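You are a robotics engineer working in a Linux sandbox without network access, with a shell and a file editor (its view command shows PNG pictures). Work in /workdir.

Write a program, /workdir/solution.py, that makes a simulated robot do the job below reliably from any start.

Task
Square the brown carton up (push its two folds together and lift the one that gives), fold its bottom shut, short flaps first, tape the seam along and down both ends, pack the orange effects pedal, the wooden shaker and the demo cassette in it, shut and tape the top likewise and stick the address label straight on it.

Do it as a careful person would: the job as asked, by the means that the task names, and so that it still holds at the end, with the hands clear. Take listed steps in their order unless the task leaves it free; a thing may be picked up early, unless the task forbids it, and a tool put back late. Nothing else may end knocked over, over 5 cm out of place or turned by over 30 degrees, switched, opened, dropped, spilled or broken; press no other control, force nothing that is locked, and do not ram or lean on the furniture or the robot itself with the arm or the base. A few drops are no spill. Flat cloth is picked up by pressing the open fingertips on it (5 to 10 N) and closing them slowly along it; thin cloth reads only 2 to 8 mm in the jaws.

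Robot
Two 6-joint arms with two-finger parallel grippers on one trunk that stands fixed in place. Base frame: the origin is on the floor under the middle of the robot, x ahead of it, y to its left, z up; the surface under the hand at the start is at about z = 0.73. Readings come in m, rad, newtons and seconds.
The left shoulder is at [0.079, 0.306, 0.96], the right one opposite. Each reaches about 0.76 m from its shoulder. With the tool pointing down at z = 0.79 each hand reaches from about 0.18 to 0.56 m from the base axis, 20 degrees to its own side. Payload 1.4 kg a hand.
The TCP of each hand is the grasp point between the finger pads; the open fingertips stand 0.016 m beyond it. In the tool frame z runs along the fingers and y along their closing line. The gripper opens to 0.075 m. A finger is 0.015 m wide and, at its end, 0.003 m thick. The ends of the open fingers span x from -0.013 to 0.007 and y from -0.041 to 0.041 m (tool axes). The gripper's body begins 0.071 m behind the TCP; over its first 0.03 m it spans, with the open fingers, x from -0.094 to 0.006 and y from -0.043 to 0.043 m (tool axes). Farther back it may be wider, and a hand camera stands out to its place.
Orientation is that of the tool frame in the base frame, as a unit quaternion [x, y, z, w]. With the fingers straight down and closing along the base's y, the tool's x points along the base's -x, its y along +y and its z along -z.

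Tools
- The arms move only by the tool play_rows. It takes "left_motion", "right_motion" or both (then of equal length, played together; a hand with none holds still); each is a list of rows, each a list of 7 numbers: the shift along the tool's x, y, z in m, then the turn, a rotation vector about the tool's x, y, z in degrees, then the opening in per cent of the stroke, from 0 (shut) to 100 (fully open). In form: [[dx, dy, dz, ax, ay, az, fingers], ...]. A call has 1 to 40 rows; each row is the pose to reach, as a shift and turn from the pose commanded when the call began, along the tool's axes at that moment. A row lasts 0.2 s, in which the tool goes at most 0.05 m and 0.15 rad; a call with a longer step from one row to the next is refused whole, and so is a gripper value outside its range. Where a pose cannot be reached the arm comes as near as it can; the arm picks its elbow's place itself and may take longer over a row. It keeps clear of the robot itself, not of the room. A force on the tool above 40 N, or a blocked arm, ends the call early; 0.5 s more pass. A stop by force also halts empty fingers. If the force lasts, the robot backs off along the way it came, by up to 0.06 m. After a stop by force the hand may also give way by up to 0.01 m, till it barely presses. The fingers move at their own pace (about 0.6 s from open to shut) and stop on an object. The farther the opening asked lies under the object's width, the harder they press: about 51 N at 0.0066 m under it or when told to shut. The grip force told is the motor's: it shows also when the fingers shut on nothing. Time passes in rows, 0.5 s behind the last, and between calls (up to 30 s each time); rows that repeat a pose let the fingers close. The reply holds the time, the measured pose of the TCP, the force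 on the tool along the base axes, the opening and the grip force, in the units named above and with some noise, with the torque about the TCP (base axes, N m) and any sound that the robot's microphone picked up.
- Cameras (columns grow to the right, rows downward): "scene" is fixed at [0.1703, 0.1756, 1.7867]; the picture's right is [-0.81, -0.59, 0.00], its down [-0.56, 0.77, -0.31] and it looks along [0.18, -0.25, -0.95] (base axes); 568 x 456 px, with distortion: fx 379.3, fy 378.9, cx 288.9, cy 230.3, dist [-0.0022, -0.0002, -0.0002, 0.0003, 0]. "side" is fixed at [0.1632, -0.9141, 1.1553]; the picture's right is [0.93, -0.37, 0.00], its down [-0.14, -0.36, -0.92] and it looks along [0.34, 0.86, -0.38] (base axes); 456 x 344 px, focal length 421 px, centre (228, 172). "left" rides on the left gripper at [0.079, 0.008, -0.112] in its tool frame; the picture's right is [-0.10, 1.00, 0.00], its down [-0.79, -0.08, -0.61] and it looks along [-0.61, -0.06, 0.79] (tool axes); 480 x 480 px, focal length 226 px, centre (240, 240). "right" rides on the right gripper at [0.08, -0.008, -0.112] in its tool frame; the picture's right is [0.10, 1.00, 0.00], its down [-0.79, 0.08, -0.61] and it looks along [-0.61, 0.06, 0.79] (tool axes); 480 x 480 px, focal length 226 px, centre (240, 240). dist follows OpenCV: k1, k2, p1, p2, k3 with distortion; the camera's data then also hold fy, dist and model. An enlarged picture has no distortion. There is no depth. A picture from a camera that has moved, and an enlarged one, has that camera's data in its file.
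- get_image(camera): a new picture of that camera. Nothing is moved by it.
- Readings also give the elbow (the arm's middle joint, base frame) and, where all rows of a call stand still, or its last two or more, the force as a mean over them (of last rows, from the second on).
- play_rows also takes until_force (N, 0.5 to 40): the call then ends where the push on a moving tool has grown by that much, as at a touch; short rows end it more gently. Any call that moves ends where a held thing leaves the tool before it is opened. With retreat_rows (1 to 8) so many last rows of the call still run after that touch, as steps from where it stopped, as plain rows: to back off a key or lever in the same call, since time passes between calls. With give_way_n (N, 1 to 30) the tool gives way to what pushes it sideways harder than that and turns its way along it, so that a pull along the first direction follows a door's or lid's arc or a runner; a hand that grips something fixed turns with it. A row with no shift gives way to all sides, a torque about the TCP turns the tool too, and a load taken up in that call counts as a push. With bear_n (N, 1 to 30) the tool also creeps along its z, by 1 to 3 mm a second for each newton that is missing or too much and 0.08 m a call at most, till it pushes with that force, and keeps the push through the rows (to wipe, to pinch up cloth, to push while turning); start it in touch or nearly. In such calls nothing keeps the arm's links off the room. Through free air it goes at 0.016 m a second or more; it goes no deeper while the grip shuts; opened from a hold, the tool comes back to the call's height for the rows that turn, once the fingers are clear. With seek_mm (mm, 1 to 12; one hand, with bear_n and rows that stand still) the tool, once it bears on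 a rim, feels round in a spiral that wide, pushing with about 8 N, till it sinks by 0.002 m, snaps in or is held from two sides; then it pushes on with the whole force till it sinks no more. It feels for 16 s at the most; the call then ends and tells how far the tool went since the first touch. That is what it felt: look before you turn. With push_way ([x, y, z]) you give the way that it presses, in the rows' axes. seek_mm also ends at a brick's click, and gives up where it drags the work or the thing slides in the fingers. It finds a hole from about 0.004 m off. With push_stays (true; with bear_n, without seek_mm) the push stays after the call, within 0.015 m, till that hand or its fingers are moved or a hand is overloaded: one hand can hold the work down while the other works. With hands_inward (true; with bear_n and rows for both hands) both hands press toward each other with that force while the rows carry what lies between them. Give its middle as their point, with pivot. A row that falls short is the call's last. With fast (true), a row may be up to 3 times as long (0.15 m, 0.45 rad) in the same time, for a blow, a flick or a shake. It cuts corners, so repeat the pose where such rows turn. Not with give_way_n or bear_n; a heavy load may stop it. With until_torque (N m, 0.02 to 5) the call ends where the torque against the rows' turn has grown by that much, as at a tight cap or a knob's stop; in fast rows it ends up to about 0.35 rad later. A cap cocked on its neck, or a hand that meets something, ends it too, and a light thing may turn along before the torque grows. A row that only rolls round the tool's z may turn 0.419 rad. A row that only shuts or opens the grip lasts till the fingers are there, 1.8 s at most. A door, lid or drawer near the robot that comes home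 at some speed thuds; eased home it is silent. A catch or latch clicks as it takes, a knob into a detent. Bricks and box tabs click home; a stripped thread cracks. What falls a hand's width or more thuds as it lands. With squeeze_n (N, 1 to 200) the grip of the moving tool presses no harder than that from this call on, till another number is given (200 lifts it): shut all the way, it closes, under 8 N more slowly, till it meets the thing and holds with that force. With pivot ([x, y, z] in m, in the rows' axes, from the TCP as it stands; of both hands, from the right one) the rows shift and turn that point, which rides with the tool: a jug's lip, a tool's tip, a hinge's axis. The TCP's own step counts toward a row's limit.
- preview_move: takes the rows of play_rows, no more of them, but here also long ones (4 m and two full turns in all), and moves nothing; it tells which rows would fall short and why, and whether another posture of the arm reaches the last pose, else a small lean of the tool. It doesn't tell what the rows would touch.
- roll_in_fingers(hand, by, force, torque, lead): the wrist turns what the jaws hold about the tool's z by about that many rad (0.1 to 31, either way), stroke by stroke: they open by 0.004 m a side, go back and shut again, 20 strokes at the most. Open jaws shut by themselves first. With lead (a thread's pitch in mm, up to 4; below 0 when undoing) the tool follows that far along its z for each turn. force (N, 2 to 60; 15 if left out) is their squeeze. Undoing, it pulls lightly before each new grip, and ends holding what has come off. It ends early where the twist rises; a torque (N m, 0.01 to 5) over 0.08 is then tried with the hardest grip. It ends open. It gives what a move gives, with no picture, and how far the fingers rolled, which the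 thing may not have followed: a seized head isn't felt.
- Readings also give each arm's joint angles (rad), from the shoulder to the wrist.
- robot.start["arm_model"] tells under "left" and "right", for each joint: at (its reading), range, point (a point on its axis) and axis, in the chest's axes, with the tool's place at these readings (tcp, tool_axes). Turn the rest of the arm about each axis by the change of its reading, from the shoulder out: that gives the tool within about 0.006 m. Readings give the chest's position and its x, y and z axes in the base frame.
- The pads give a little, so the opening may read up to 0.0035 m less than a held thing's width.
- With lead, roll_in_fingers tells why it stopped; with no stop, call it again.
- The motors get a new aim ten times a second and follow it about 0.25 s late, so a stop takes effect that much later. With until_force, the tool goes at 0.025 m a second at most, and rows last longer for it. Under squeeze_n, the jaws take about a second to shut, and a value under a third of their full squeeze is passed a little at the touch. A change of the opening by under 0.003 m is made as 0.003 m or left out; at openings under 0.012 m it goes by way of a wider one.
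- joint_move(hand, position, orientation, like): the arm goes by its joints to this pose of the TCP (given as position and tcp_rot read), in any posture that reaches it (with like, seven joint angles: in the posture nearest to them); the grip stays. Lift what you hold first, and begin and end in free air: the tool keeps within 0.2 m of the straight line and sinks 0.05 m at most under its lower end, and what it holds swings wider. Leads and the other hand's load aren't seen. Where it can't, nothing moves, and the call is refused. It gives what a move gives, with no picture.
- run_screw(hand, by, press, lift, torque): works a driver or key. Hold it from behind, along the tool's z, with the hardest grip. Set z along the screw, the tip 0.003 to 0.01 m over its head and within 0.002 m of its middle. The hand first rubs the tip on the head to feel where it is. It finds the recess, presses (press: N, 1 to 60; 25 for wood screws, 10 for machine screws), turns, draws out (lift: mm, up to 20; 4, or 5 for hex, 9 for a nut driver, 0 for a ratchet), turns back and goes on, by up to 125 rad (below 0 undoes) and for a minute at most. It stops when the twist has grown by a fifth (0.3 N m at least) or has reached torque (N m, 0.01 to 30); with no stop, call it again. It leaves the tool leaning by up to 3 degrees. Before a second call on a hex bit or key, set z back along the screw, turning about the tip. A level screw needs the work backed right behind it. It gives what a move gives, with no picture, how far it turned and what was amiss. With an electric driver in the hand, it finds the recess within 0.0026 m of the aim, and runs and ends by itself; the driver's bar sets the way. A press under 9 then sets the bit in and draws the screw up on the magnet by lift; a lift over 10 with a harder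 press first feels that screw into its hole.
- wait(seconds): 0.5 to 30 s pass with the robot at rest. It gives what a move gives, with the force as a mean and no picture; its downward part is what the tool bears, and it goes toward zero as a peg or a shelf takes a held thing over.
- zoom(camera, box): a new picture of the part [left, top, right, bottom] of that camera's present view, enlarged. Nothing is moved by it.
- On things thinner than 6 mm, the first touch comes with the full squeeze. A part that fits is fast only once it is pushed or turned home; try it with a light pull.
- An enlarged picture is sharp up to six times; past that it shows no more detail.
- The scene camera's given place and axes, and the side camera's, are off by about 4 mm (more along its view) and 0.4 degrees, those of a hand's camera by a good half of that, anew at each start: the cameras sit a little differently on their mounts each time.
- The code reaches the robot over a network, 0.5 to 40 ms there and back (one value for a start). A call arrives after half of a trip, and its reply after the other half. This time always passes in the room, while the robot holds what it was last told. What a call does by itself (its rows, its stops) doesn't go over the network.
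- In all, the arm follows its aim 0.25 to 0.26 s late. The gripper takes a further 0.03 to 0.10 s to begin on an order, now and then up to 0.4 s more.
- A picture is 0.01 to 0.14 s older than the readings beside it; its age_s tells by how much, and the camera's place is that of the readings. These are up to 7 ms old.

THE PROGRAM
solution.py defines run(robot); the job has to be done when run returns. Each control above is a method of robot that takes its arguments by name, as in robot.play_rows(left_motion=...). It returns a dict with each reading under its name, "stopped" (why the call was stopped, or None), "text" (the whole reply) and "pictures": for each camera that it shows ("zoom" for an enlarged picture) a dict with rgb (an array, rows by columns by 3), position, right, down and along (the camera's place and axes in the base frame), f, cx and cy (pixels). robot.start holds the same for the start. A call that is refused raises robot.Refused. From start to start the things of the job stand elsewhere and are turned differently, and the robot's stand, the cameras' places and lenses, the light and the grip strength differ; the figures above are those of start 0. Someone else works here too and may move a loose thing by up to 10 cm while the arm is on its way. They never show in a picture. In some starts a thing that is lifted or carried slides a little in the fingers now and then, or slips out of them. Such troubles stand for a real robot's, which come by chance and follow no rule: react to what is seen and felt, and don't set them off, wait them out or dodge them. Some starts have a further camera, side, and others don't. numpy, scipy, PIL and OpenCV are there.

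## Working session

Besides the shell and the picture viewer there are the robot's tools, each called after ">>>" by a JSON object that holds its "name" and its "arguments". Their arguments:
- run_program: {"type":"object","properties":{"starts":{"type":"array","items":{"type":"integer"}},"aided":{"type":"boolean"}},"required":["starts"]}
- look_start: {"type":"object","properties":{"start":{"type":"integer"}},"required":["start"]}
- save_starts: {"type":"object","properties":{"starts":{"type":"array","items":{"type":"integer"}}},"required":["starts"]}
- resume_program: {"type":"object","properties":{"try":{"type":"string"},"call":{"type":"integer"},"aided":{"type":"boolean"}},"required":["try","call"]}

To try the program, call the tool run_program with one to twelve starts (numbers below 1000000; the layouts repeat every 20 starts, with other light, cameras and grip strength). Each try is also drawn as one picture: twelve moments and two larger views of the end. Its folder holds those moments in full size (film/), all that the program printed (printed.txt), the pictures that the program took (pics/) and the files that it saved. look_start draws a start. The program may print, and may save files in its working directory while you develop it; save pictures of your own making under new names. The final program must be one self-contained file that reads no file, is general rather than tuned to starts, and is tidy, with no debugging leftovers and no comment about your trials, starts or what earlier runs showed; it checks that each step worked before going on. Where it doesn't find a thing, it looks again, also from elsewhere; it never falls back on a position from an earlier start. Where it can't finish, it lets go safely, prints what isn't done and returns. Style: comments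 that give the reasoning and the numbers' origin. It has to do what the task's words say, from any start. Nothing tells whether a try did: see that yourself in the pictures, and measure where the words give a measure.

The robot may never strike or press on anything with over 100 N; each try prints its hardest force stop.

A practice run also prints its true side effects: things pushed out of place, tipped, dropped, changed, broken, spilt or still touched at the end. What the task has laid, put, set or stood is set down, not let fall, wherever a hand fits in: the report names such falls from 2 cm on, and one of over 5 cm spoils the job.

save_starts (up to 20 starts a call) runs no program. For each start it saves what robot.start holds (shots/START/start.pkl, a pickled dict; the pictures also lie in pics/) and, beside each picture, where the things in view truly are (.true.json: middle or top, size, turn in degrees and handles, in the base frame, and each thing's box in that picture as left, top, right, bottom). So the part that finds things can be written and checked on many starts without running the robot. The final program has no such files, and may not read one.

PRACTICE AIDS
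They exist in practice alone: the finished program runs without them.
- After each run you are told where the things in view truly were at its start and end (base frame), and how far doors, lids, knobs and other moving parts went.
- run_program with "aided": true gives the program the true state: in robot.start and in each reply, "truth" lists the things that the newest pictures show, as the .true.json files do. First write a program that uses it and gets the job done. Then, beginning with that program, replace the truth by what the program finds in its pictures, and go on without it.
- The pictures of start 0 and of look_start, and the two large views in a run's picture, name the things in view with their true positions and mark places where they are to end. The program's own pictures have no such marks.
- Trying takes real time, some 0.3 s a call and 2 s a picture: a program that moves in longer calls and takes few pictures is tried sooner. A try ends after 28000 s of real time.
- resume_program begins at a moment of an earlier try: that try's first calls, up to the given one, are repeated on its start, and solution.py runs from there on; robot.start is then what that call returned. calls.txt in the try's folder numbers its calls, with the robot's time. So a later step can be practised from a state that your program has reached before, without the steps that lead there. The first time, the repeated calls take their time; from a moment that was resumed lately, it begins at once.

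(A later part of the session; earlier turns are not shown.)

```bash
cd /workdir; cat src/g_things.py src/h_survey.py
```

```text
from f_look import *


def disc(x, y, radius, z0, z1):
    rim = vec(x, y, 0) + radius * heading(np.arange(0, 360, 15))
    return np.vstack([rim + z0 * UP, rim + z1 * UP])


def upright(length, width, height):
    return span((-length / 2, length / 2), (-width / 2, width / 2), (0, height))


def place_of(frame):
    return np.r_[frame.p[:2], bearing(frame.R[:, 0])]


class Thing:
    """A rigid thing, known by its colours and its shape. Its frame has z up and lies on the bench.

    The first colour is its own mark; the others are further ones, or what its edges blur into.
    `hulls` are the convex parts that have these colours, `blocks` all that it fills.
    """

    berth = 0.0  # the further room that it needs from the moving carton
    bother = 0.8  # what it counts against a plan if it has to be put aside
    least_match = 0.65

    def __init__(self, name, colours, hulls, blocks):
        self.name, self.colours, self.hulls, self.blocks = name, colours, hulls, blocks
        self.frame = self.home = None  # where it is (None in a hand or in the carton), and where it was first seen

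    def shape(self, frame=None):
        return [(frame or self.frame)(hull) for hull in self.hulls]

    def solid(self, frame=None):
        return [block.within(frame or self.frame, self.name) for block in self.blocks]

    def middle(self, frame=None):
        return (frame or self.frame)(np.vstack(self.hulls).mean(0))

    def evidence(self, picture, ignore):
        """Evidence of the thing's colours, with its print and knobs filled in and the `ignore` hulls left out."""
        evidence = picture.evidence(*self.colours)
        if ignore:
            evidence = evidence * (silhouette(picture.view, ignore) == 0)
        inside = ndimage.binary_fill_holes(evidence > 0) & (picture.evidence("bench") <= 0)
        return np.where(inside, np.abs(evidence), evidence)

    def fit(self, pictures, guess, ignore=(), steps=(0.012, 0.012, 10), rounds=3):
        """The best place near `guess` (x, y, degrees), and how well it matches in the best picture."""
        maps = [self.evidence(picture, ignore) for picture in pictures]

        def score(place):
            shape = self.shape(flat_pose(*place))
            return sum(covered(picture.view, evidence, shape) for picture, evidence in zip(pictures, maps))

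        place = best_fit(score, guess, steps, rounds)
        shape = self.shape(flat_pose(*place))
        return place, max(agreement(picture.view, evidence, shape) for picture, evidence in zip(pictures, maps))

    def candidates(self, picture, allowed, ignore=()):
        """(place, match) wherever the picture may show the thing, the best first; allowed(point) limits the search."""
        view, evidence, found = picture.view, self.evidence(picture, ignore), []
        middle, mark = np.vstack(self.hulls).mean(0), picture.evidence(self.colours[0]) > 0

        def merit(fit):
            shape = self.shape(flat_pose(*fit[0]))
            on_another = any(cv2.pointPolygonTest(cv2.convexHull(np.float32(hull[:, :2])), part.mean(0)[:2].tolist(), False) > 0
                             for hull in ignore for part in shape)
            return fit[1] + 2 * covered(view, evidence, shape) / (silhouette(view, shape).sum() + 1) - 0.5 * on_another

        for pixels in blobs(ndimage.binary_opening(evidence > 0), 12)[:25]:
            point = view.hit(pixels.mean(0), BENCH + middle[2])
            if not allowed(point) or mark[pixels[:, 1], pixels[:, 0]].mean() < 0.08:
                continue
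            # A patch may be the whole thing or its first part alone.
            for centre in np.unique([middle, self.hulls[0].mean(0)], axis=0):
                places = [np.r_[(point - turn(UP, angle) @ centre)[:2], angle] for angle in range(0, 360, 20)]
                shapes = [self.shape(flat_pose(*place)) for place in places]
                if 0.2 < len(pixels) / (silhouette(view, shapes[0]).sum() + 1) < 4:
                    scores = np.array([covered(view, evidence, shape) for shape in shapes])
                    peaks = np.flatnonzero(scores == ndimage.maximum_filter1d(scores, 5, mode="wrap"))
                    found += [self.fit([picture], places[k], ignore, rounds=2) for k in peaks[np.argsort(-scores[peaks])[:2]]]
        return sorted((fit for fit in found if fit[1] > 0.5), key=merit, reverse=True)

    def hints(self, picture, allowed, ignore=()):
        """Points where a coarse picture has specks of the thing's own colour, the largest first."""
        mark = (picture.evidence(self.colours[0]) > 0) & (self.evidence(picture, ignore) != 0)
        points = [picture.view.hit(pixels.mean(0), BENCH + 0.03) for pixels in blobs(ndimage.binary_dilation(mark, iterations=2), 30)]
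        return [point for point in points if allowed(point)]


class Flap:
    """A flap of the standing carton: the middle of its hinge, its wall's outward normal, the hinge's direction."""

    def __init__(self, hinge, out):
        self.hinge, self.out, self.along = hinge, out, np.cross(UP, out)

    def direction(self, angle):
        """From the hinge to the free edge, with the flap folded inward by this angle."""
        return np.multiply.outer(cos(angle), UP) - np.multiply.outer(sin(angle), self.out)

    def normal(self, angle):
        return self.direction(angle - 90)

    def point(self, angle, radius, off=0.0):
        return self.hinge + radius * self.direction(angle) + off * self.normal(angle)


class Carton(Thing):
    """The carton: flat, lying on a long wall with its open end toward the robot, or standing with that end up.

    Its frame has x along the long walls, to the right. It lies under the lower wall's middle, or the standing
    carton's. The sides are 0 and 1 (short; left and right) and 2 and 3 (long; lower or near, and upper or far).
    """

    def __init__(self):
        super().__init__("carton", ("card",), FLAT, [])
        # The angle between the walls; those of the flaps at the end being worked on, and how many of them have been
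        # folded; whether the other end is shut.
        self.reshape(stance="flat", shear=88.0, flaps=np.zeros(4), folded=0, sealed=False)

    def depth(self):
        """From the middle of the walls to the end that isn't being worked on."""
        return RIM + (CARD / 2 if self.sealed else FLAP)

    def panels(self, shear=None, flaps=None):
        """In the carton's frame: the four walls, the four flaps, and those of the other end."""
        shear, flaps = self.shear if shear is None else shear, self.flaps if flaps is None else flaps
        across, tube = heading(shear), Pose(self.depth() * UP)
        if self.stance != "standing":
            tube = Pose((SHORT * across[0], 0, SHORT * across[1] + CARD / 2), turn(vec(1, 0, 0), 90))
        sides = [(s * vec(LONG, 0, 0), s * across, SHORT, LOW_RIM, 0.071) for s in (-1, 1)]
        sides += [(s * SHORT * across, -s * vec(1, 0, 0), LONG, RIM, 0.103) for s in (-1, 1)]
        walls, ends = [], ([], [])
        for (middle, along, half, rim, flap_half), angle in zip(sides, flaps):
            out = np.cross(along, UP)
            walls.append(Block("wall", tube * Pose(middle, np.column_stack([out, along, UP])), (CARD, 2 * half, 2 * rim)))
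            for end, way, bend in zip(ends, (UP, -UP), (angle, 90.0 * self.sealed)):
                line = way * cos(bend) - out * sin(bend)
                frame = Pose(middle + rim * way + FLAP / 2 * line, np.column_stack([np.cross(along, line), along, line]))
                end.append(Block("flap", tube * frame, (CARD, 2 * flap_half, FLAP)))
        return walls + ends[0] + ends[1]

    def reshape(self, **state):
        self.__dict__.update(state)
        self.hulls = FLAT if self.stance == "flat" else [panel.corners() for panel in self.panels()]
        points = np.vstack(self.hulls)
        self.blocks = [span(*np.column_stack([points.min(0), points.max(0)]))]

    def parts(self, which=range(8), **state):
        """Some of the panels, in the base frame."""
        panels = self.panels(**state)
        return [panels[k].within(self.frame) for k in which]

    def top(self):
        """The standing carton's height with its flaps shut."""
        return self.depth() + RIM + CARD / 2

    def body(self):
        return upright(2 * LONG + CARD, 2 * SHORT + CARD, self.top()).within(self.frame, "carton")

    def flap(self, side, frame=None):
        wall = self.panels()[side].within(frame or self.frame)
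        return Flap(wall.frame(0, 0, wall.half[2]), wall.frame.R[:, 0])

    def track(self, picture, ignore):
        """Fit place and shear to a picture, near where they were; returns how well that matches."""
        if self.stance == "flat":
            place, match = self.fit([picture], place_of(self.frame), ignore)
        else:
            evidence = self.evidence(picture, ignore)

            def shape(x, flaps=None):
                return [flat_pose(*x[:3])(panel.corners()) for panel in self.panels(x[3], flaps)]

            x = best_fit(lambda x: covered(picture.view, evidence, shape(x)), np.r_[place_of(self.frame), self.shear],
                         (0.02, 0.02, 8, 8 * (not self.sealed)), 4)
            place, match = x[:3], agreement(picture.view, evidence, shape(x))
            flaps = self.flaps
            if match < 0.93 and self.stance == "standing" and 0 < flaps.sum() < 360:
                # A flap may not stand as its fold should have left it.
                bent = np.flatnonzero(flaps)

                def angles(values):
                    return np.bincount(bent, np.clip(values, 1, 90), 4)

                flaps = angles(best_fit(lambda values: covered(picture.view, evidence, shape(x, angles(values))), flaps[bent], 25 + 0 * bent))
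                match = agreement(picture.view, evidence, shape(x, flaps))
            if match > 0.8:
                self.reshape(shear=x[3], flaps=flaps)
        if match > 0.8:
            self.frame = flat_pose(*place)
        return match

    def guesses(self, picture, stances, allowed, ignore):
        """(match, a carton) for each of these stances on each large patch of card in a picture."""
        view, evidence = picture.view, self.evidence(picture, ignore)
        patches = [pixels for pixels in blobs(ndimage.binary_opening(evidence > 0, iterations=2), 2000)
                   if allowed(view.hit(pixels.mean(0), BENCH + 0.08))]
        for pixels, stance in itertools.product(patches[:2], stances):
            other = copy.copy(self)
            other.reshape(stance=stance, shear=self.shear if self.sealed else 85.0)
            corners = np.vstack(other.hulls)
            # An open tube shows only thin walls, which fit nothing but their very place; its outline leads there.
            outline = cv2.fillConvexPoly(np.full_like(evidence, -1), cv2.convexHull(pixels.astype(np.int32)), 1)

            def score(place):
                return covered(view, outline, [flat_pose(*place)(corners)])

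            point = view.hit(cv2.convexHull(pixels.astype(np.int32))[:, 0].mean(0), BENCH + corners[:, 2].mean())
            places = [np.r_[(point - turn(UP, angle) @ corners.mean(0))[:2], angle] for angle in range(-165, 0, 15)]
            other.frame = flat_pose(*best_fit(score, max(places, key=score), (0.03, 0.03, 10), 2))
            yield other.track(picture, ignore), other


def the_things():
    """The things of the job, with their sizes as measured on pictures. The long side of each is its x."""
    pedal = Thing("effects pedal", ("orange", "tape", "yellow"), [upright(0.092, 0.039, 0.031).corners()], [upright(0.092, 0.04, 0.039)])
    bar = np.array([(x, 0.0185 * cos(a), 0.018 + 0.0185 * sin(a)) for x in (-0.05, 0.05) for a in range(0, 360, 15)])
    bar[:, 1:] = np.clip((bar[:, 1:] - (0, 0.018)) * 1.13, -0.018, 0.018) + (0, 0.018)  # a square with round corners
    shaker = Thing("shaker", ("wood", "card"), [bar], [upright(0.1, 0.036, 0.036)])
    box = upright(0.109, 0.017, 0.07)
    cassette = Thing("cassette", ("blue", "yellow"), [box.corners()], [box])
    cassette.berth = 0.03  # it stands on edge and falls at a touch, and a sliding carton strays by that much
    cassette.least_match = 0.5  # seen from above, its sides are dull; nothing else is blue
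    # The tape gun lies on its side, its handle toward -x and its roller at the far end.
    handle = span((-0.153, -0.023), (-0.029, -0.005), (0.013, 0.045))
    gun = Thing("tape gun", ("red", "tape", "orange"), [disc(0.036, 0.009, 0.054, 0.005, 0.053), handle.corners()],
                [handle, span((-0.018, 0.09), (-0.045, 0.063), (0, 0.058)), span((0.09, 0.155), (-0.065, -0.005), (0, 0.058))])
    gun.bother = 1.2  # it needs the most room, and has to be put back
    # The label lies on its feeder, 75 mm high, and stands out 23 mm over the front (toward -x).
    sheet = span((-0.057, 0.057), (-0.038, 0.038), (0.0745, 0.0755))
    label = Thing("label", ("white",), [sheet.corners()], [span((-0.034, 0.086), (-0.06, 0.06), (0, 0.075)), sheet])
    return {thing.name: thing for thing in (Carton(), pedal, cassette, gun, label, shaker)}


class Ground:
    """The bench seen from above on a 5 mm grid: its extent, and what else stands on it."""

    STEP = 0.005

    def __init__(self, picture, known):
        xs, ys = np.meshgrid(np.arange(0, 1, self.STEP), np.arange(-0.9, 0.7, self.STEP), indexing="ij")
        self.points = np.stack([xs, ys, 0 * xs + BENCH], -1)
        pixels = picture.view.pixel(self.points).astype(np.float32)

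        def from_above(mask):
            return cv2.remap(mask.astype(np.uint8), pixels[..., 0], pixels[..., 1], cv2.INTER_NEAREST) > 0

        green = ndimage.binary_opening(from_above(picture.evidence("bench") > 0), iterations=2)
        seen = ndimage.binary_erosion(from_above(~picture.hidden), iterations=4)
        # The bench is a rectangle. Its corners may be out of sight, so it is laid along the edge that shows best.
        hull = cv2.convexHull(np.vstack(blobs(green, 400)).astype(np.int32))[:, 0]
        border = ndimage.binary_dilation(green, iterations=2) & seen
        shown = [np.sum(border & (cv2.line(np.zeros(green.shape), a.tolist(), b.tolist(), 1) > 0)) for a, b in zip(hull, np.roll(hull, -1, 0))]
        corners = self.at(hull)
        axes = turn(UP, bearing((np.roll(corners, -1, 0) - corners)[np.argmax(shown)]))[:2, :2]
        (x0, y0), (x1, y1) = (corners @ axes).min(0), (corners @ axes).max(0)
        self.rim = vec((x0, y0), (x1, y0), (x1, y1), (x0, y1)) @ axes.T
        mine = cv2.dilate(silhouette(picture.view, known), np.ones((7, 7), np.uint8)) if known else np.zeros_like(picture.hidden)
        unknown = ~green & seen & from_above(mine == 0) & (self.depth(self.points) > 0.01)
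        white = ndimage.binary_closing(from_above(picture.evidence("white") > 0) & unknown, iterations=3)
        self.blocks = [self.sign(self.at(patch)) for patch in blobs(ndimage.binary_opening(white, iterations=2), 500)]
        unknown &= ~ndimage.binary_fill_holes(white) & (self.depth(self.points) > 0.05)  # the robot's head may overlap the edge
        for patch in blobs(ndimage.binary_opening(unknown), 20):
            (x, y), size, angle = cv2.minAreaRect(self.at(patch))
            if len(patch) < 6000 and not any(block.distance(vec(x, y, BENCH)) < 0.1 for block in self.blocks if block.name == "sign"):
                # The parts of other jobs are low: none of those within reach is over 6 cm.
                self.blocks.append(upright(size[0] + self.STEP, size[1] + self.STEP, 0.06).within(flat_pose(x, y, angle), "part"))
        self.blocks.append(self.beside())

    def beside(self):
        """Room to be left alone off the bench's right end, out of the scene camera's sight: a music stand's desk is there.

        Pictures of the hand's camera put it from 0.33 m behind the bench's front edge and 57 mm off its end.
        """
        corner, far = np.roll(self.rim, -1 - int(self.inside(np.zeros(3)).argmin()), 0)[:2]
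        return span((0.31, 0.5), (-0.6, -0.05), (0.14, 0.5)).within(flat_pose(*corner, bearing(far - corner)), "desk")

    def at(self, patch):
        return self.points[patch[:, 1], patch[:, 0], :2].astype(np.float32)

    @staticmethod
    def sign(points):
        """An instruction sheet that stands on its longest edge facing the robot: 0.3 m high, leaning back 30 degrees."""
        rim = cv2.approxPolyDP(cv2.convexHull(points), 0.012, True)[:, 0].astype(float)
        sides = np.roll(rim, -1, 0) - rim
        k = int(np.argmax(-sides[:, 1]))
        frame = flat_pose(*(rim[k] + sides[k] / 2), bearing(sides[k]) + 90)
        width = np.linalg.norm(sides[k]) / 2 + 0.01
        return span((0, 0.15), (-width, width), (-0.05, 0.31)).within(frame * Pose(R=turn(vec(0, 1, 0), 30)), "sign")

    def inside(self, points):
        """How far points lie inside each of the bench's four edges."""
        sides = unit(np.roll(self.rim, -1, 0) - self.rim)
        inward = np.stack([-sides[:, 1], sides[:, 0]], -1)
        return points[..., :2] @ inward.T - dot(self.rim, inward)

    def depth(self, points):
        return self.inside(points).min(-1)
from g_things import *

BENCH_TOP = span((0.0, 1.2), (-1.0, 1.0), (BENCH - 0.3, BENCH), "bench")
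# Before the things are known, the arms keep above all that may lie on the bench.
UNKNOWN = span((0.0, 1.2), (-1.0, 1.0), (BENCH - 0.3, BENCH + 0.09), "low things")
# The part of the bench on which the job's things may lie.
WORK_AREA = np.array([(x, y, BENCH) for x in np.linspace(0.25, 0.65, 6) for y in np.linspace(-0.55, 0.25, 11)])


def around(point, radius):
    return point + radius * heading(np.arange(0, 360, 45))


class Surveyor(Looker):
    """A robot that finds the job's things and keeps track of them."""

    def __init__(self, robot):
        super().__init__(robot)
        self.things = the_things()
        self.carton = self.things["carton"]
        self.ground = Ground(super().develop("scene", self.lens["scene"]), [])

    def develop(self, camera, data):
        """The floor may have the colour of card; it is darker than a carton that stands out over the bench's edge."""
        picture = super().develop(camera, data)
        if camera == "scene":
            beyond = silhouette(picture.view, [np.c_[self.ground.rim, [BENCH] * 4]]) == 0
            picture.trust[beyond & (picture.light < -0.15) & (picture.evidence("card", "wood") > 0)] = 0
        return picture

    def on_bench(self, *but):
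        return [thing for thing in self.things.values() if thing.frame is not None and thing not in but]

    def obstacles(self, *but):
        """All that the arms must keep off, but for the things named."""
        return [BENCH_TOP] + self.ground.blocks + [block for thing in self.on_bench(*but) for block in thing.solid()]

    def face(self, hand, point, normal):
        """Show a point to the hand's camera, as nearly from along `normal` as there is room for."""
        poses, ease = self.showing(hand, point, self.obstacles())
        way = np.linalg.norm(self.arm[hand].solve(poses)[0] - self.joints(hand), axis=1)
        score = np.minimum(4 * ease, 2) + 2 * unit((poses * CAMERA[hand]).p - point) @ normal - 0.1 * way
        self.move({hand: [0.0]})
        self.travel(hand, poses[int(score.argmax())], self.obstacles())
        self.wait()

    def possible(self, point):
        """Whether one of the job's things can be at this point: on the bench, within reach, not in a sign."""
        signs = [block for block in self.ground.blocks if block.name == "sign"]
        reach = min(np.linalg.norm(point - arm.base) for arm in self.arm.values())
        return self.ground.depth(point) > 0.005 and reach < 0.78 and point[1] < 0.35 and clearance(sized(point, 0)[None], signs) > 0

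    def search(self, thing, obstacles):
        """Find a thing with the scene camera: where it was, where its colour shows, and then all over the bench."""
        others = [hull for other in self.on_bench(thing) for hull in other.shape()]
        radius = 0.07 + np.ptp(np.vstack(thing.hulls), axis=0).max() / 2

        def spots():
            if thing.frame is not None:
                self.clear_view(np.vstack(thing.shape()), obstacles)
                yield thing.middle()
            self.clear_view(WORK_AREA, obstacles)
            yield from thing.hints(self.look(), self.possible, others)[:10]
            yield from (vec(x, y, BENCH) for x in (0.22, 0.37, 0.52, 0.67) for y in np.arange(-0.55, 0.3, 0.16))

        for spot in spots():
            found = thing.candidates(self.look("scene", around(spot, radius)), self.possible, others)
            if found:
                close = self.look("scene", np.vstack(thing.shape(flat_pose(*found[0][0]))))
                place, match = thing.fit([close], found[0][0], others, (0.005, 0.005, 4))
                if match > thing.least_match and self.possible(thing.middle(flat_pose(*place))):
                    thing.frame = flat_pose(*place)
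                    # With a whole part of it outside the picture, a thing might be turned any way.
                    view = self.expected("scene")
                    pixels = view.pixel(np.array([hull.mean(0) for hull in thing.shape()]))
                    return thing is self.carton or ((pixels > 0) & (pixels < view.size)).all()
        return False

    def search_by_hand(self, thing, obstacles):
        """Look for a thing with the hands' cameras, which see behind what hides it from the scene camera."""
        others = [hull for other in self.on_bench(thing) for hull in other.shape()]
        spots = [] if thing.frame is None else [thing.middle()]
        for spot in spots + [vec(0.4, y, BENCH) for y in (-0.15, 0.1, -0.4)]:
            hand = HANDS[int(spot[1] < -0.05)]
            for pose in self.viewpoints(hand, spot, obstacles + [UNKNOWN], 3):
                self.travel(hand, pose, obstacles + [UNKNOWN])
                self.wait()
                picture = self.look(hand)
                found = thing.candidates(picture, self.possible, others)
                if found and found[0][1] > 0.6:
                    thing.frame = flat_pose(*thing.fit([picture], found[0][0], others, (0.005, 0.005, 4))[0])
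                    return True
            self.park(hand, obstacles + [UNKNOWN])
        return False

    def find(self, thing, obstacles=None):
        obstacles = self.obstacles() if obstacles is None else obstacles
        if not (self.search(thing, obstacles) or self.search_by_hand(thing, obstacles)):
            raise Failed(f"the {thing.name} is not to be seen")
        # Carton and label look the same when turned half round; the one lies with x to the right, the other with x ahead.
        if thing is self.carton and thing.frame.R[1, 0] > 0 or thing.name == "label" and thing.frame.R[0, 0] < 0:
            thing.frame = thing.frame.turned(UP, 180, thing.middle())

    def track(self, *stances):
        """Look where the carton has got to. If it isn't as expected, it may also be in one of these other stances."""
        carton = self.carton
        others = [hull for other in self.on_bench(carton) for hull in other.shape()]

        def close_look():
            self.clear_view(np.vstack([np.vstack(carton.shape())[::3], carton.middle()]), self.obstacles())
            points = np.vstack([around(corner, 0.04) for corner in carton.solid()[0].corners()])
            return carton.track(self.look("scene", points), others)

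        if close_look() > 0.93:
            return
        self.clear_view(WORK_AREA, self.obstacles())
        wide = self.look("scene", around(carton.middle(), 0.38))
        guesses = [(carton.track(wide, others), carton), *carton.guesses(wide, (carton.stance,) + stances, self.possible, others)]
        carton.__dict__.update(max(guesses, key=lambda guess: guess[0])[1].__dict__)
        if close_look() < 0.82:
            raise Failed("the carton does not lie or stand as it should")

    def survey(self):
        """Calibrate arms and cameras on the flat carton, then find everything."""
        flat = self.carton
        for h in HANDS:
            self.park(h, [UNKNOWN] + self.ground.blocks, WORK_AREA)
        self.move({h: [0.0] for h in HANDS})
        self.ground = Ground(self.look(), [])
        rough = [UNKNOWN] + self.ground.blocks
        for _ in range(3):
            self.find(flat, rough)
            before, shots = flat.frame, []
            for h in HANDS:
                for pose in self.viewpoints(h, flat.middle(), rough, 6):
                    self.travel(h, pose, rough)
                    self.wait()
                    shots.append((h, self.joints(h), *border_map(self.look(h))))
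                self.park(h, rough, WORK_AREA)
            self.find(flat, rough)
            if before.gap(flat.frame)[0] > 0.004:
                continue  # someone has moved it in between
            shots.append(("scene", None, *border_map(self.look("scene", np.vstack(flat.shape())))))
            told = {h: self.read[h].chain(self.arm[h].solve(self.cmd[h])[0])[0] for h in HANDS}
            place, share = self.calibrate(place_of(flat.frame), shots)
            self.cmd = {h: self.correction(h, self.read[h].solve(told[h])[0]) * told[h] for h in HANDS}
            if share > 0.5:
                break
        else:
            raise Failed("the cameras could not be calibrated")
        flat.frame = flat_pose(*place)
        for thing in list(self.things.values())[1:]:
            self.find(thing, rough)
            thing.home = thing.frame
        self.clear_view(WORK_AREA, rough)
        self.ground = Ground(self.look(), [np.vstack([block.corners() for block in thing.solid()]) for thing in self.on_bench()])
```

```bash
cd /workdir; cat src/j_handle.py; cat t/p23.py
```

```text
from h_survey import *

LOOSE = ("effects pedal", "shaker", "cassette", "tape gun")
GUN_WEIGHT, GUN_MIDDLE = 4.3, vec(0.025, 0, 0.029)  # N, as the arm feels it; where that acts in the gun's frame

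# The things go across the carton, where the short flaps don't sweep: the low ones on the bottom flaps and the cassette
# upright between them. For each: its place along the carton, the floor's height there, the grasp's depth.
STOWAGE = {"effects pedal": (0.046, 0.0073, 0.016), "shaker": (-0.028, 0.0073, 0.019), "cassette": (0.011, 0.0033, 0.0243)}
# The deepest the fingertips get: the camera's bracket is then 6 mm over the near flap, the gripper 9 mm from the far one.
STOW_TIP, STOW_LEAN = vec(0, -0.04, 0.049), 5.0


def comfort(ease):
    """The worth of an ease: it falls steeply under a quarter (5 degrees to a joint's stop, or 8 mm of room)."""
    return np.minimum(4 * ease, 0.8 + 0.8 * ease)


def gun_grasp(camera=1, lean=15.0):
    """On the handle near the roll, deep enough for the pads to bear the gun's moment; camera 1 is toward the roller."""
    along = xyz(sin(lean), 0, -cos(lean))
    return Pose(vec(-0.055, -0.017, 0.029) + 0.006 * along, aim(along, xyz(camera, 0, 0)))


def pinches(thing, along, bite, lean, side, across):
    """Grasps from above across a thing's width: the tool in its frame once held and when coming to it, and the liking.

    A lean along the thing leaves the pads flat on it. With a lean across it, which reaches farther, the one pad meets
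    the upper edge and the other fingertip the face below; shutting then tips the thing.
    """
    width, height = 2 * thing.blocks[0].half[1], thing.hulls[0][:, 2].max()
    slant, way = np.abs(across), np.sign(across)
    lowest = height - 0.004 - 0.012 * sin(slant)  # under the top, for the lower fingertip when still open
    bite = np.minimum(bite, lowest * cos(slant) - width * sin(slant))
    held = tipped(xyz(along, 0, height - bite), aim(xyz(side * sin(lean), 0, -cos(lean)), xyz(side, 0, 0)))
    edge, gap = xyz(0, way * width / 2, height), (width + bite * sin(slant)) / cos(slant)
    coming = Pose(edge, turn(vec(1, 0, 0), across)) * Pose(xyz(0, -way * (gap - width) / 2, 0) - edge) * held
    keep = (bite > 0.008) & (gap < 0.05)
    return held[keep], coming[keep], -slant[keep] / 40


def grasps(thing):
    """The ways to take a thing in order to lay it elsewhere, in the form that `pinches` gives."""
    if thing.name == "tape gun":
        camera, lean = grid((-1, 1), (30, 15, 0, -15, -30))
        tools = gun_grasp(camera, lean)
        return tools, tools, -np.abs(lean - 15) / 100
    held, coming, liking = pinches(thing, 0.0, 0.025, *grid((0, -15, 15, -30, 30, -45, 45), (-1, 1), np.arange(-40, 41, 10)))
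    # The jaws may also come askew: shutting turns a light thing into line.
    k, askew = grid(np.arange(len(liking)), (0, -30, 30))
    return held[k], Pose(R=turn(UP, askew)) * coming[k], liking[k] - np.abs(askew) / 40


def uses(thing):
    """The grasps in which the right hand can work with the gun or pack a thing."""
    if thing.name == "tape gun":
        # Only with its camera toward the roller can the wrist follow the gun round the carton.
        tools = Pose.stack([gun_grasp()])
        return tools, tools, vec(0)
    _, floor, bite = STOWAGE[thing.name]
    length, height = 2 * thing.blocks[0].half[0], thing.hulls[0][:, 2].max()
    # The hand can't reach the carton's floor. So a low thing is held by one end, at a slant that lets the other touch it.
    lean = STOW_LEAN - np.arcsin(np.clip((STOW_TIP[2] + bite - height - floor) / (length - 0.019), 0, 1)) / DEG
    side, across = grid((-1, 1), np.arange(-30, 31, 10) if thing.name == "cassette" else [0])
    return pinches(thing, side * (length / 2 - 0.019), bite, lean, side, across)


class Handler(Surveyor):
    """Touching, taking and putting down."""

    def __init__(self, robot):
        super().__init__(robot)
        self.held = {}  # hand: (thing, the tool in the thing's frame)
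        self.zone, self.site = [], []  # the room that the work on the carton will need, and the carton standing there
        self.checked = None  # a thing that has just been seen to lie where it did
        self.least_ease = 0.0  # that a plan must have; the models of arms and things are a few millimetres too large

    def travel(self, hand, goal, obstacles, speed=0.24):
        """Rows count from the robot's last command. Where a stop has left that unsure, the hand's place tells it."""
        command = self.bearing_load(hand, self.pose(hand)) if hand in self.held else self.pose(hand)
        far, angle = command.gap(self.cmd[hand])
        if far > 0.012 or angle > 0.09:
            log("resync", hand, round(far, 3), round(angle, 2))  #D
            self.cmd[hand] = command
        super().travel(hand, goal, obstacles, speed)

    def reach(self, hand, goal, opening):
        """Take an empty hand to a pose. Its jaws open only there, where the room for that is known."""
        if opening < self.grip[hand]:
            self.move({hand: [opening]}, squeeze_n=200)
        self.travel(hand, goal, self.obstacles())
        if opening > self.grip[hand]:
            self.move({hand: [opening]}, squeeze_n=200)

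    def arm_at(self, hand, poses, opening=None):
        """The balls that an arm fills at one or more poses."""
        return arm_balls(self.arm[hand], self.arm[hand].solve(poses)[0], self.carried(hand, opening)).reshape(-1, 4)

    def make_way(self, hand, poses):
        """Park the other hand if it is near the room that this one needs at these poses."""
        other, room = HANDS[hand == "left"], Cloud("work", self.arm_at(hand, poses, 0.075))
        if clearance(self.arm_at(other, self.pose(other)), [room]) < 0.06:
            self.park(other, self.obstacles() + [room])

    def pressing(self, hand, pose, force, most=LAG):
        """The command for fingertips that are at `pose` and exert `force`, or as much of it as keeps the lag allowed."""
        arm, tip = self.arm[hand], pose(0, 0, TIP)
        lag = np.linalg.norm(arm.pushing(pose, (force, tip)).p - pose.p, axis=-1, keepdims=True)
        return arm.pushing(pose, (force * most / np.maximum(lag, most), tip))

    def tip(self, hand):
        return self.pose(hand)(0, 0, TIP)

    def settle(self, hand, pose, command=None):
        """Go to a pose in free air, and take out the 2 to 4 mm that the joints' friction leaves."""
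        self.glide({hand: command or pose}, speed=0.08, hold=1)
        for _ in range(2):
            miss = pose.p - self.pose(hand).p
            if np.linalg.norm(miss) < 0.0015:
                break
            self.glide({hand: self.cmd[hand].moved(np.clip(miss, -0.008, 0.008))}, hold=1)

    def land(self, hand, pose):
        """Set the fingertips down on what should lie at `pose`; returns how much higher it does."""
        for depth in (0.01, 0.018, 0.028):  # the arm gives about 2 mm to a newton
            if self.move({hand: pose.moved(-depth * UP)}, speed=0.04) or self.force(hand)[2] > 3:
                break
        return (self.tip(hand) - pose(0, 0, TIP))[2]

    def fixed(self):
        return self.obstacles(self.carton, *(self.things[name] for name in LOOSE))[1:]

    def rate(self, stations, far):
        """The ease of each of several plans; a station is (hand, its pose in each plan, opening, what it works on)."""
        return np.min([np.minimum(self.ease(hand, poses, far, [BENCH_TOP] + near, opening), 1.0)
                       for hand, poses, opening, near in stations], 0)

    def styles_for(self, stations, count, liking):
        """For each of `count` plans, the style that suits one hand best; stations(plans, styles) gives its poses."""
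        plan, style = grid(np.arange(count), np.arange(len(liking)))
        own = stations(plan, style)
        ease = self.rate(own, self.fixed())
        roomy = self.rate(own, self.obstacles(self.carton)[1:]) > np.minimum(0.3, ease - 0.01)
        return (comfort(ease) + liking[style] + 0.8 * roomy).reshape(count, -1).argmax(1)

    def loose(self):
        return sorted((thing for thing in self.on_bench() if thing.name in LOOSE), key=lambda thing: -thing.bother)

    def passing(self, far, berth, stations, swept=None, which=slice(None)):
        """The ease with which each of several plans passes these obstacles.

        `swept` holds sets of balls that the carton or the gun goes through: one for each plan, or `which` tells the plans' sets.
        """
        ease = self.rate(stations, far)
        return ease if swept is None else np.minimum(ease, (clearance(swept, far)[which] - berth) / 0.03)

    def judge(self, *plans):
        """The worth of each of several plans: its ease, less the bother of the loose things that would have to give way."""
        alone = self.passing(self.fixed() + self.trunk, 0.0, *plans)
        each = np.array([alone] + [self.passing(thing.solid(), thing.berth, *plans) for thing in self.loose()])
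        blocking = each < np.minimum(0.3, alone)
        ease = np.where(blocking, 1, each).min(0)
        return comfort(ease) - np.r_[0, [thing.bother for thing in self.loose()]] @ blocking, ease

    def room_for(self, stations, k, swept=None, which=slice(None)):
        """All that plan k goes through, as obstacles."""
        room = [Cloud("arms", np.vstack([self.arm_at(hand, poses[k], opening) for hand, poses, opening, _ in stations]))]
        return room if swept is None else room + [Cloud("swept", swept[np.arange(len(swept))[which][k]])]

    @staticmethod
    def gap_to(keep_off, thing, balls):
        """The gap between a thing, given as balls, and the room that some work needs."""
        return np.min([clearance(balls, [room]) - thing.berth * (room.name == "swept") for room in keep_off], 0)

    def arrange(self, stations, liking, *swept):
        """Choose one of the plans for some work on the carton, and put aside the loose things that are in its way."""
        worth, ease = self.judge(stations, *swept)
        for _ in range(4):
            k = int((worth + liking).argmax())
            log("arrange", k, round(ease[k], 2), round(worth[k], 2), [round(float(self.rate([(h, p[k], w, n)], self.fixed())), 2) for h, p, w, n in stations])  #D
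            if ease[k] < self.least_ease:
                break
            # Out of the way of the work to come, or at least of that at hand; else a plan that needs less of its place.
            room = self.room_for(stations, k, *swept)
            for thing in self.loose():
                if not (self.put_aside(thing, room + self.zone) or self.put_aside(thing, room)):
                    passing = self.passing(thing.solid(), thing.berth / 2, stations, *swept)
                    if passing[k] < self.least_ease:
                        worth[passing < passing[k] + 0.25] -= 9
                        break
            else:
                return k
        raise Cramped("there is no room for the hands")

    def can_take(self, hand, thing, poses, obstacles=None):
        """The ease of coming to a thing at these poses, or of leaving it."""
        stations = [(hand, pose, self.opening_for(thing), []) for pose in (poses, poses * Pose(-0.06 * UP))]
        return self.rate(stations, (obstacles or self.obstacles(thing))[1:])

    def ways_to_take(self, hand, thing, choices=None, *but):
        """(score, tool in the thing's frame, tool in the base frame) of the grasps that this hand has room for."""
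        tools, coming, liking = choices or grasps(thing)
        poses = thing.frame * coming
        ease = self.can_take(hand, thing, poses, self.obstacles(thing, *but))
        scores = np.minimum(3 * ease, 0.8 + ease) + liking
        return [(scores[k], tools[k], poses[k]) for k in np.argsort(-scores) if ease[k] > 0.08]

    @staticmethod
    def opening_for(thing):
        return 0.054 if thing.name == "tape gun" else 0.068

    def confirm(self, hand, thing):
        """See with a hand's camera whether a thing still lies where it did; if not, it is looked for anew.

        That camera may be off by a centimetre, or see too little: once the scene camera has overruled it, it isn't asked.
        """
        if self.checked is thing:
            self.checked = None
            return True
        before, others = thing.frame, [hull for other in self.on_bench(thing) for hull in other.shape()]
        place, match = thing.fit([self.look(hand)], place_of(before), others, (0.008, 0.008, 5))
        far, angle = before.gap(flat_pose(*place))
        log("confirm", thing.name, round(match, 2), np.round((place - place_of(before)) * (1000, 1000, 1), 1))  #D
        if match > 0.5 and far < 0.012 and angle < 6 * DEG:
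            return True
        if thing is self.carton:
            self.track()
        else:
            self.find(thing)
        self.checked = thing if before.gap(thing.frame)[0] < 0.004 else None
        return False

    def take(self, hand, thing, tool, pose):
        """Grasp a thing at `pose` and lift it a little. False if it has been moved or wasn't caught."""
        above = pose * Pose(-0.06 * UP)
        self.make_way(hand, Pose.stack([pose, above]))
        self.reach(hand, above, self.opening_for(thing))
        self.settle(hand, above)
        if not self.confirm(hand, thing):
            return False
        self.move({hand: self.cmd[hand] * Pose(0.06 * UP)}, speed=0.08, hold=1)
        self.move({hand: [0.0]}, hold=4, squeeze_n=200)
        self.held[hand] = (thing, tool)
        self.load[hand] = placed(np.vstack([block.balls(min(block.half.min(), 0.016)) for block in thing.blocks]), tool.inv())
        self.last_seen, thing.frame = thing.frame, None
        self.move({hand: self.bearing_load(hand, pose.moved(0.03 * UP))}, speed=0.06, hold=1)
        self.check_hold(hand)
        log(now(self), "taken", thing.name, hand, self.width(hand), np.round(thing.blocks and self.last_seen.inv().R @ pose.R[:, 2], 2))  #D
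        return True

    def bearing_load(self, hand, pose, *loads):
        """The command for a hand that holds something; only the gun is heavy enough to bend the arm."""
        thing, tool = self.held[hand]
        weight = GUN_WEIGHT if thing.name == "tape gun" else 0.5
        return self.arm[hand].pushing(pose, (weight * UP, (pose * tool.inv())(GUN_MIDDLE)), *loads)

    def check_hold(self, hand):
        if self.width(hand) < 0.01:
            raise Slipped(f"the {self.held[hand][0].name} is not in the hand")

    def let_go(self, hand, frame):
        thing, _ = self.held.pop(hand)
        thing.frame, self.load[hand] = frame, np.zeros((0, 4))

    def put(self, hand, frame):
        """Set what a hand holds down on the bench."""
        thing, tool = self.held[hand]
        pose = frame * tool
        self.make_way(hand, pose)
        self.travel(hand, self.bearing_load(hand, pose.moved(0.035 * UP)), self.obstacles(), speed=0.15)
        self.check_hold(hand)
        self.settle(hand, pose.moved(0.012 * UP), self.bearing_load(hand, pose.moved(0.012 * UP)))
        self.move({hand: pose.moved(-0.004 * UP)}, speed=0.04, hold=1)
        self.move({hand: [self.opening_for(thing)]}, hold=3)
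        self.let_go(hand, frame)
        self.glide({hand: pose * Pose(-0.06 * UP)}, speed=0.1)

    def free_places(self, thing, keep_off):
        """Frames, on a 2 cm grid, where a thing lies well on the bench and has room around it."""
        frames = flat_pose(*grid(np.arange(0.2, 0.7, 0.02), np.arange(-0.72, 0.32, 0.02), np.arange(-90, 91, 15)))
        middle = frames(thing.blocks[-1 if len(thing.blocks) == 1 else 1].frame.p)
        frames = frames[(self.ground.depth(middle) > 0.06) & (self.ground.depth(frames(np.vstack(thing.hulls))).min(-1) > 0)
                        & (self.trunk[0].distance(middle + 0.06 * UP) > 0.05)]
        return frames[self.has_room(thing, frames, keep_off)]

    def has_room(self, thing, frames, keep_off=()):
        shell = np.vstack([balls for block in thing.blocks for balls in (block.balls(0.025), sized(block.corners(), 0.0))])
        balls = placed(shell, frames)
        free = clearance(balls, self.obstacles(thing)[1:] + self.trunk) > 0.008
        if keep_off:
            free[free] = self.gap_to(keep_off, thing, balls[free]) > 0.014
        return free

    def shift(self, thing, frames, liking, hands=HANDS):
        """Move a thing to one of these frames, as one hand can do best; again if it slips or is moved."""
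        for _ in range(4):
            plans = []
            for hand in hands:
                for score, tool, pose in self.ways_to_take(hand, thing)[:8]:
                    reach = np.flatnonzero(self.arm[hand].solve(frames * tool)[1] > 0.1)
                    reach = reach[np.argsort(-liking[reach])[:150]]
                    if len(reach):
                        ease = self.can_take(hand, thing, frames[reach] * tool)
                        total = np.where(ease > 0.03, np.minimum(3 * ease, 1.2) + liking[reach], -np.inf)
                        plans.append((score + total.max(), hand, tool, pose, frames[reach[total.argmax()]]))
            if max([plan[0] for plan in plans], default=-np.inf) == -np.inf:
                raise Cramped(f"the {thing.name} can't be moved")
            score, hand, tool, pose, frame = max(plans, key=lambda plan: plan[0])
            log("shift", thing.name, hand, round(score, 2), place_of(thing.frame), place_of(frame))  #D
            try:
                if not self.take(hand, thing, tool, pose):
                    continue
                self.put(hand, frame)
            except Slipped:
                self.lost(hand)
                continue
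            self.park(hand, self.obstacles(), np.vstack(thing.shape()))
            return self.find(thing)
        raise Failed(f"the {thing.name} could not be moved")

    def fetch(self, thing, choices):
        """Take a thing in the right hand by one of these grasps; where it lies ill for that, it is first laid elsewhere."""
        for _ in range(5):
            ways = self.ways_to_take("right", thing, choices)
            if not ways:
                frames = self.free_places(thing, self.zone if thing.name == "tape gun" else [])
                ease = self.handiness(thing, frames, choices)
                self.shift(thing, frames[ease > 0.3], (ease + self.nearness(thing, frames))[ease > 0.3])
                continue
            try:
                if self.take("right", thing, *ways[0][1:]):
                    return
            except Slipped:
                self.lost("right")
        raise Failed(f"the {thing.name} could not be taken")

    def handiness(self, thing, frames, choices):
        """For each frame: the ease with which the right hand could take a thing there by an upright one of these grasps."""
        tools, _, liking = choices
        best = np.full(len(frames.p), -1.0)
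        for k in np.flatnonzero(liking == 0):
            reach = np.flatnonzero(self.arm["right"].solve(frames * tools[k])[1] > 0.1)
            if len(reach):
                best[reach] = np.maximum(best[reach], self.can_take("right", thing, frames[reach] * tools[k], self.obstacles(thing) + self.site))
        return best

    def lost(self, hand):
        """After a slip: free the hand and find the thing again."""
        thing, tool = self.held[hand]
        below = place_of(self.pose(hand) * tool.inv())
        self.let_go(hand, flat_pose(*below))
        self.glide({hand: [0.075, self.pose(hand).moved(0.04 * UP)]}, speed=0.1)
        self.find(thing)

    def put_aside(self, thing, keep_off):
        """If a thing is in the way, lay it elsewhere: nearby, and best where it is handy. False if there is no such place."""
        if self.gap_to(keep_off, thing, np.vstack([block.balls(0.004) for block in thing.solid()])) < 0.005:
            frames = self.free_places(thing, keep_off)
            try:
                self.shift(thing, frames, self.nearness(thing, frames) + np.clip(3 * self.handiness(thing, frames, uses(thing)), 0, 1.5))
            except Cramped:
                return False
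        return True

    @staticmethod
    def nearness(thing, frames):
        return -3 * np.linalg.norm(frames.p - thing.frame.p, axis=1)
from ckl import *
from q_job import *
import sys
def P(f): x=place_of(f); return f'({x[0]*1000:.0f},{x[1]*1000:.0f},{x[2]:.0f})'
def get(run,k):
    view,tint,hidden,ignore,c,truth=pickle.load(open(f'/workdir/runs/{run}/trk{k}.pkl','rb'))
    return Picture(view,tint,hidden*1),ignore,c
for run,wide,close in (('107_start21',335,336),('105_start43',511,512),('105_start43',518,519)):
    p,ig,c=get(run,wide); pc,_,_=get(run,close)
    print(run,p.view.size)
    for m,o in c.guesses(p,('standing','lying'),lambda x:True,ig):
        print(o.stance,round(m,2),P(o.frame),end=' -> '); print(round(o.track(pc,ig),2),P(o.frame))
```

```bash
cd /workdir; cat src/c_space.py | sed -n 1,120p; cat t/sw.py | head -30; cd t; PYTHONPATH=. python3 sw.py '10[0-7]' | tail -45
```

```text
from b_body import *

TIP = 0.016  # the fingertips stand this far beyond the TCP
CUBE = np.array(list(itertools.product((-1.0, 1.0), repeat=3)))


def tipped(point, R):
    """The TCP pose that puts the fingertips' end at `point`."""
    return Pose(point - TIP * R[..., 2], R)


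def by_tip(point, along, camera_side):
    return tipped(point, aim(along, camera_side))


def hand_balls(opening):
    """The gripper as balls (x, y, z, radius) in the tool frame, for an opening in m. The fingertips come first."""
    balls = []
    # A finger is a wedge: flat on the camera's side, widening toward -x, thickening outward.
    for back, width, thick in ((0.003, 0.010, 0.003), (0.012, 0.020, 0.005), (0.024, 0.031, 0.007),
                               (0.038, 0.043, 0.013), (0.052, 0.056, 0.020), (0.066, 0.078, 0.026),
                               (0.082, 0.102, 0.030)):
        r = thick / 2
        balls += [(x, side * (opening / 2 + r), TIP - back, r) for side in (-1, 1)
                  for x in np.linspace(0.007 - r, 0.007 - width + r, 2 if back < 0.02 else 4)]
    balls += [(x, y, -0.088, 0.014) for x in (-0.007, -0.032, -0.057, -0.082) for y in (-0.03, 0.03)]
    balls += [(x, 0, -0.088, 0.014) for x in (-0.007, -0.044, -0.082)]
    balls += [(-0.08, 0, -0.11, 0.016)] + [(-0.044, 0, z, 0.031) for z in (-0.115, -0.14, -0.166)]
    balls += [(x, 0, -0.127, 0.010) for x in (0.0, 0.02, 0.04, 0.06)] + [(0.085, 0, -0.126, 0.022)]
    return np.array(balls)


# The robot keeps its hands off its own body by a coarser shape: these balls, and one of 74 mm round the wrist's pitch joint.
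# They were fitted to what preview_move refuses, which they miss by 8 mm at the most.
GUARD = np.array([(-0.027, 0, -0.038, 0.087), (-0.037, 0, -0.065, 0.096), (0.088, 0, -0.122, 0.045), (-0.043, 0, -0.162, 0.062)])


def sized(points, radii):
    return np.concatenate([points, np.broadcast_to(np.asarray(radii, float)[..., None], points.shape[:-1] + (1,))], -1)


def placed(balls, pose):
    return sized(pose(balls[:, :3]), balls[:, 3])


def arm_balls(arm, q, carried):
    """Balls in the base frame: first those `carried` in the tool frame, then the arm's links."""
    pose, points, _ = arm.chain(q)
    shoulder, elbow, pitch, yaw = (points[..., i, :] for i in (1, 2, 3, 4))
    wrist = pose(arm.wrist)
    motor = unit(yaw - wrist)  # the wrist yaw motor sits beside the hand, on its axis
    links = [(elbow + (pitch - elbow) * s, 0.045 - 0.008 * s) for s in np.linspace(0, 1, 7)]
    links += [(shoulder + (elbow - shoulder) * s, 0.04) for s in (0.5, 0.75)]
    links += [(wrist + motor * 0.055, 0.036), ((wrist + pitch) / 2 + motor * 0.045, 0.034)]
    links = sized(np.stack([p for p, _ in links], -2), [r for _, r in links])
    return np.concatenate([placed(carried, pose), links], -2)


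class Block:
    """A box that stands for a thing the arms must keep off."""

    def __init__(self, name, frame, size):
        self.name, self.frame, self.half = name, frame, np.array(size, float) / 2

    def distance(self, points):
        d = np.abs((points - self.frame.p) @ self.frame.R) - self.half
        outside = np.maximum(d, 0)
        return np.sqrt(dot(outside, outside)) + np.minimum(d.max(-1), 0)

    def corners(self):
        return self.frame(CUBE * self.half)

    def within(self, parent, name=None):
        """This block, given in the frame `parent`, in the frame that `parent` is given in."""
        return Block(name or self.name, parent * self.frame, 2 * self.half)

    def balls(self, radius):
        """The box's shell as balls of this radius, in the parent frame."""
        inner = np.maximum(self.half - 0.8 * radius, 0)
        axes = [np.linspace(-h, h, int(np.ceil(h / radius * 1.2)) + 1) for h in inner]
        points = xyz(*grid(*axes))
        return sized(self.frame(points[(np.abs(points) >= inner - 1e-9).any(-1)]), radius)


def span(xs, ys, zs, name=""):
    """The block between these limits."""
    limits = np.array([xs, ys, zs], float)
    return Block(name, Pose(limits.mean(1)), np.ptp(limits, axis=1))


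class Cloud:
    """Balls as an obstacle: the other arm and what it holds."""

    def __init__(self, name, balls):
        radii = np.ceil(balls[:, 3] / 0.004 - 0.25) * 0.004  # a few sizes, each with its search tree
        self.name, self.trees = name, [(KDTree(balls[radii == radius, :3]), radius) for radius in np.unique(radii)]

    def distance(self, points):
        return np.min([tree.query(points)[0] - radius for tree, radius in self.trees], 0)


def gaps(balls, obstacles):
    """Each ball's gap to the nearest obstacle, up to 0.1 m."""
    least = np.full(balls.shape[:-1], 0.1)
    flat = balls.reshape(-1, 4)
    low, high = flat[:, :3].min(0, initial=9), flat[:, :3].max(0, initial=-9)
    for thing in obstacles:
        if thing.distance((low + high) / 2) < np.linalg.norm(high - low) / 2 + 0.1:
            least = np.minimum(least, thing.distance(balls[..., :3]) - balls[..., 3])
    return least


def in_parts(function, *stacks, size=400):
    """A function's values for long stacks of arguments, taken a part at a time to spare the memory."""
    return np.concatenate([function(*(stack[k:k + size] for stack in stacks)) for k in range(0, len(stacks[0]), size)])


def clearance(balls, obstacles):
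    if balls.ndim == 3 and balls.size > 400000:
        return in_parts(lambda some: gaps(some, obstacles).min(-1), balls, size=1 + 100000 // balls.shape[1])
import re,glob,sys,numpy as np
for f in sorted(glob.glob(f'/workdir/runs/{sys.argv[1]}*/log.txt')):
    L=open(f).read().split('\n')
    for i,l in enumerate(L):
        if l.startswith('swing'):
            s=re.sub(r'array|[(),]','',l[6:]); s=re.sub(r' +',' ',s)
            P=[m for m in L[i+1:i+12] if 'peek' in m][:3]
            tail=[re.search(r'\[(\S+), (\S+), (\S+)\] (\S+) (\S+)$',m) for m in P]
            print(f.split('/')[3][:3]+'_'+f.split('/')[3][9:],s,re.sub(r' +',' ',P[0][P[0].index('swing')+6:P[0].index('th=')]).replace('.',''),' | '.join(f'{t[4]} {t[5]}' if t else '?' for t in tail), tail[0][1],tail[0][2])
100_0 [[ 0.94 0. -0.34] [-0.64 0.6 -0.48]] [-107 -25 94] [-7 -0 0] [108 -28 88] [ 8 -0 0]  -60 90 | -66 90 | -67 90 0.338 -0.258
100_1 [[ 0.94 0. -0.34] [-0.5 0.6 -0.63]] [-109 -25 92] [-8 0 0] [111 -26 89] [ 8 -0 0]  -58 90 | -78 144 | -71 90 0.355 -0.262
100_12 [[ 0.87 -0.09 -0.49] [-0.5 0.6 -0.63]] [-109 -22 92] [-8 1 -0] [110 -26 87] [ 8 -0 -1]  -61 90 | -56 137 | -58 90 0.376 -0.194
100_13 [[ 0.94 0. -0.34] [-0.5 0.6 -0.63]] [-108 -27 93] [-7 1 0] [108 -26 87] [ 7 -1 -1]  -58 90 | -58 143 | -59 90 0.358 -0.275
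100_2 [[ 0.94 0. -0.34] [-0.5 0.6 -0.63]] [-107 -25 95] [-7 1 -0] [110 -25 96] [ 6 -1 -1]  -53 90 | -52 134 | -54 90 0.394 -0.19
100_4 [[ 0.94 -0.17 -0.3 ] [-0.64 0.6 -0.48]] [-107 -24 98] [-8 0 1] [110 -25 90] [ 9 0 -0]  -60 90 | -66 140 | -60 90 0.34 -0.242
100_6 [[ 0.94 0. -0.34] [-0.5 0.6 -0.63]] [-107 -24 93] [-8 1 -1] [111 -25 89] [ 7 -1 -0]  -58 90 | -58 136 | -62 90 0.376 -0.259
100_7 [[ 0.77 -0.5 -0.41] [-0.64 0.48 -0.6 ]] [-106 -24 95] [-8 -0 0] [109 -26 89] [ 8 -1 -1]  -63 90 | -63 135 | -63 98 0.306 -0.198
105_11 [[ 0.87 -0.25 -0.43] [-0.5 0.71 -0.49]] [-108 -23 94] [-7 0 0] [108 -28 88] [ 7 -0 -0]  -60 90 | -64 90 | -65 90 0.358 -0.237
105_14 [[ 0.87 -0.25 -0.43] [-0.5 0.6 -0.63]] [-107 -24 94] [-8 1 0] [109 -26 93] [ 8 -1 -1]  -58 90 | -54 145 | -55 90 0.361 -0.242
105_18 [[ 0.94 0. -0.34] [-0.5 0.6 -0.63]] [-107 -28 93] [-6 -0 0] [110 -25 89] [ 5 1 -1]  -54 90 | -57 90 | -59 90 0.38 -0.22
105_19 [[ 0.94 0. -0.34] [-0.5 0.6 -0.63]] [-109 -26 91] [-7 -0 0] [113 -25 93] [ 8 -0 -1]  -56 90 | -59 150 | -58 90 0.367 -0.237
105_2 [[ 0.94 0. -0.34] [-0.5 0.6 -0.63]] [-107 -27 97] [-7 1 0] [111 -26 94] [ 8 0 -1]  -55 90 | -58 152 | -56 128 0.371 -0.242
105_33 [[ 0.94 0. -0.34] [-0.64 0.6 -0.48]] [-107 -26 94] [-7 -0 1] [107 -27 89] [ 8 -1 -0]  -57 90 | -60 90 | -61 90 0.352 -0.242
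105_43 [[ 0.94 0. -0.34] [-0.5 0.71 -0.49]] [-108 -24 96] [-7 -0 0] [108 -27 89] [ 7 -0 -1]  -58 90 | -79 169 | -85 180 0.352 -0.287
107_16 [[ 0.77 -0.37 -0.53] [-0.5 0.71 -0.49]] [-107 -22 94] [-8 0 1] [109 -27 89] [ 6 -1 -0]  -63 90 | -66 90 | -69 85 0.315 -0.273
107_17 [[ 0.77 -0.5 -0.41] [-0.5 0.71 -0.49]] [-104 -23 98] [-8 -0 1] [114 -28 88] [ 7 -1 -1]  -67 90 | -73 119 | -69 90 0.322 -0.268
107_20 [[ 0.94 -0.17 -0.3 ] [-0.64 0.69 -0.33]] [-107 -26 97] [-7 0 -0] [112 -27 89] [ 8 -0 -1]  -64 90 | -67 141 | -63 90 0.315 -0.257
107_21 [[ 0.94 0. -0.34] [-0.5 0.71 -0.49]] [-109 -25 92] [-7 -0 0] [111 -26 89] [ 7 1 -1]  -59 91 | -90 163 | -92 180 0.356 -0.245
107_26 [[ 0.87 -0.09 -0.49] [-0.5 0.6 -0.63]] [-108 -24 90] [-7 0 1] [108 -26 89] [8 0 1]  -52 90 | -55 90 | -53 85 0.396 -0.212
107_27 [[ 0.94 -0.17 -0.3 ] [-0.5 0.71 -0.49]] [-106 -24 99] [-7 0 0] [110 -25 89] [ 8 -1 -0]  -60 90 | -58 134 | -61 91 0.338 -0.257
107_35 [[ 0.94 0. -0.34] [-0.5 0.6 -0.63]] [-108 -26 93] [-8 -0 -1] [108 -25 88] [ 8 -0 -0]  -52 90 | -56 121 | -58 90 0.38 -0.241
107_38 [[ 0.94 0. -0.34] [-0.5 0.6 -0.63]] [-107 -26 94] [-7 1 -1] [110 -26 89] [ 6 -0 -1]  -55 90 | -76 150 | -83 171 0.377 -0.206
107_43 [[ 0.87 -0.38 -0.32] [-0.64 0.48 -0.6 ]] [-105 -22 100] [-8 0 1] [108 -27 88] [ 6 0 -0]  -61 90 | -63 130 | -64 90 0.338 -0.266
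107_52 [[ 0.87 -0.09 -0.49] [-0.5 0.6 -0.63]] [-110 -24 91] [-8 1 0] [107 -30 92] [ 7 -0 -1]  -54 90 | -51 131 | -52 90 0.392 -0.162
107_9 [[ 0.94 -0.17 -0.3 ] [-0.5 0.71 -0.49]] [-108 -25 97] [-8 -1 1] [113 -24 88] [ 8 -0 -0]  -62 90 | -72 140 | -67 90 0.323 -0.293
```

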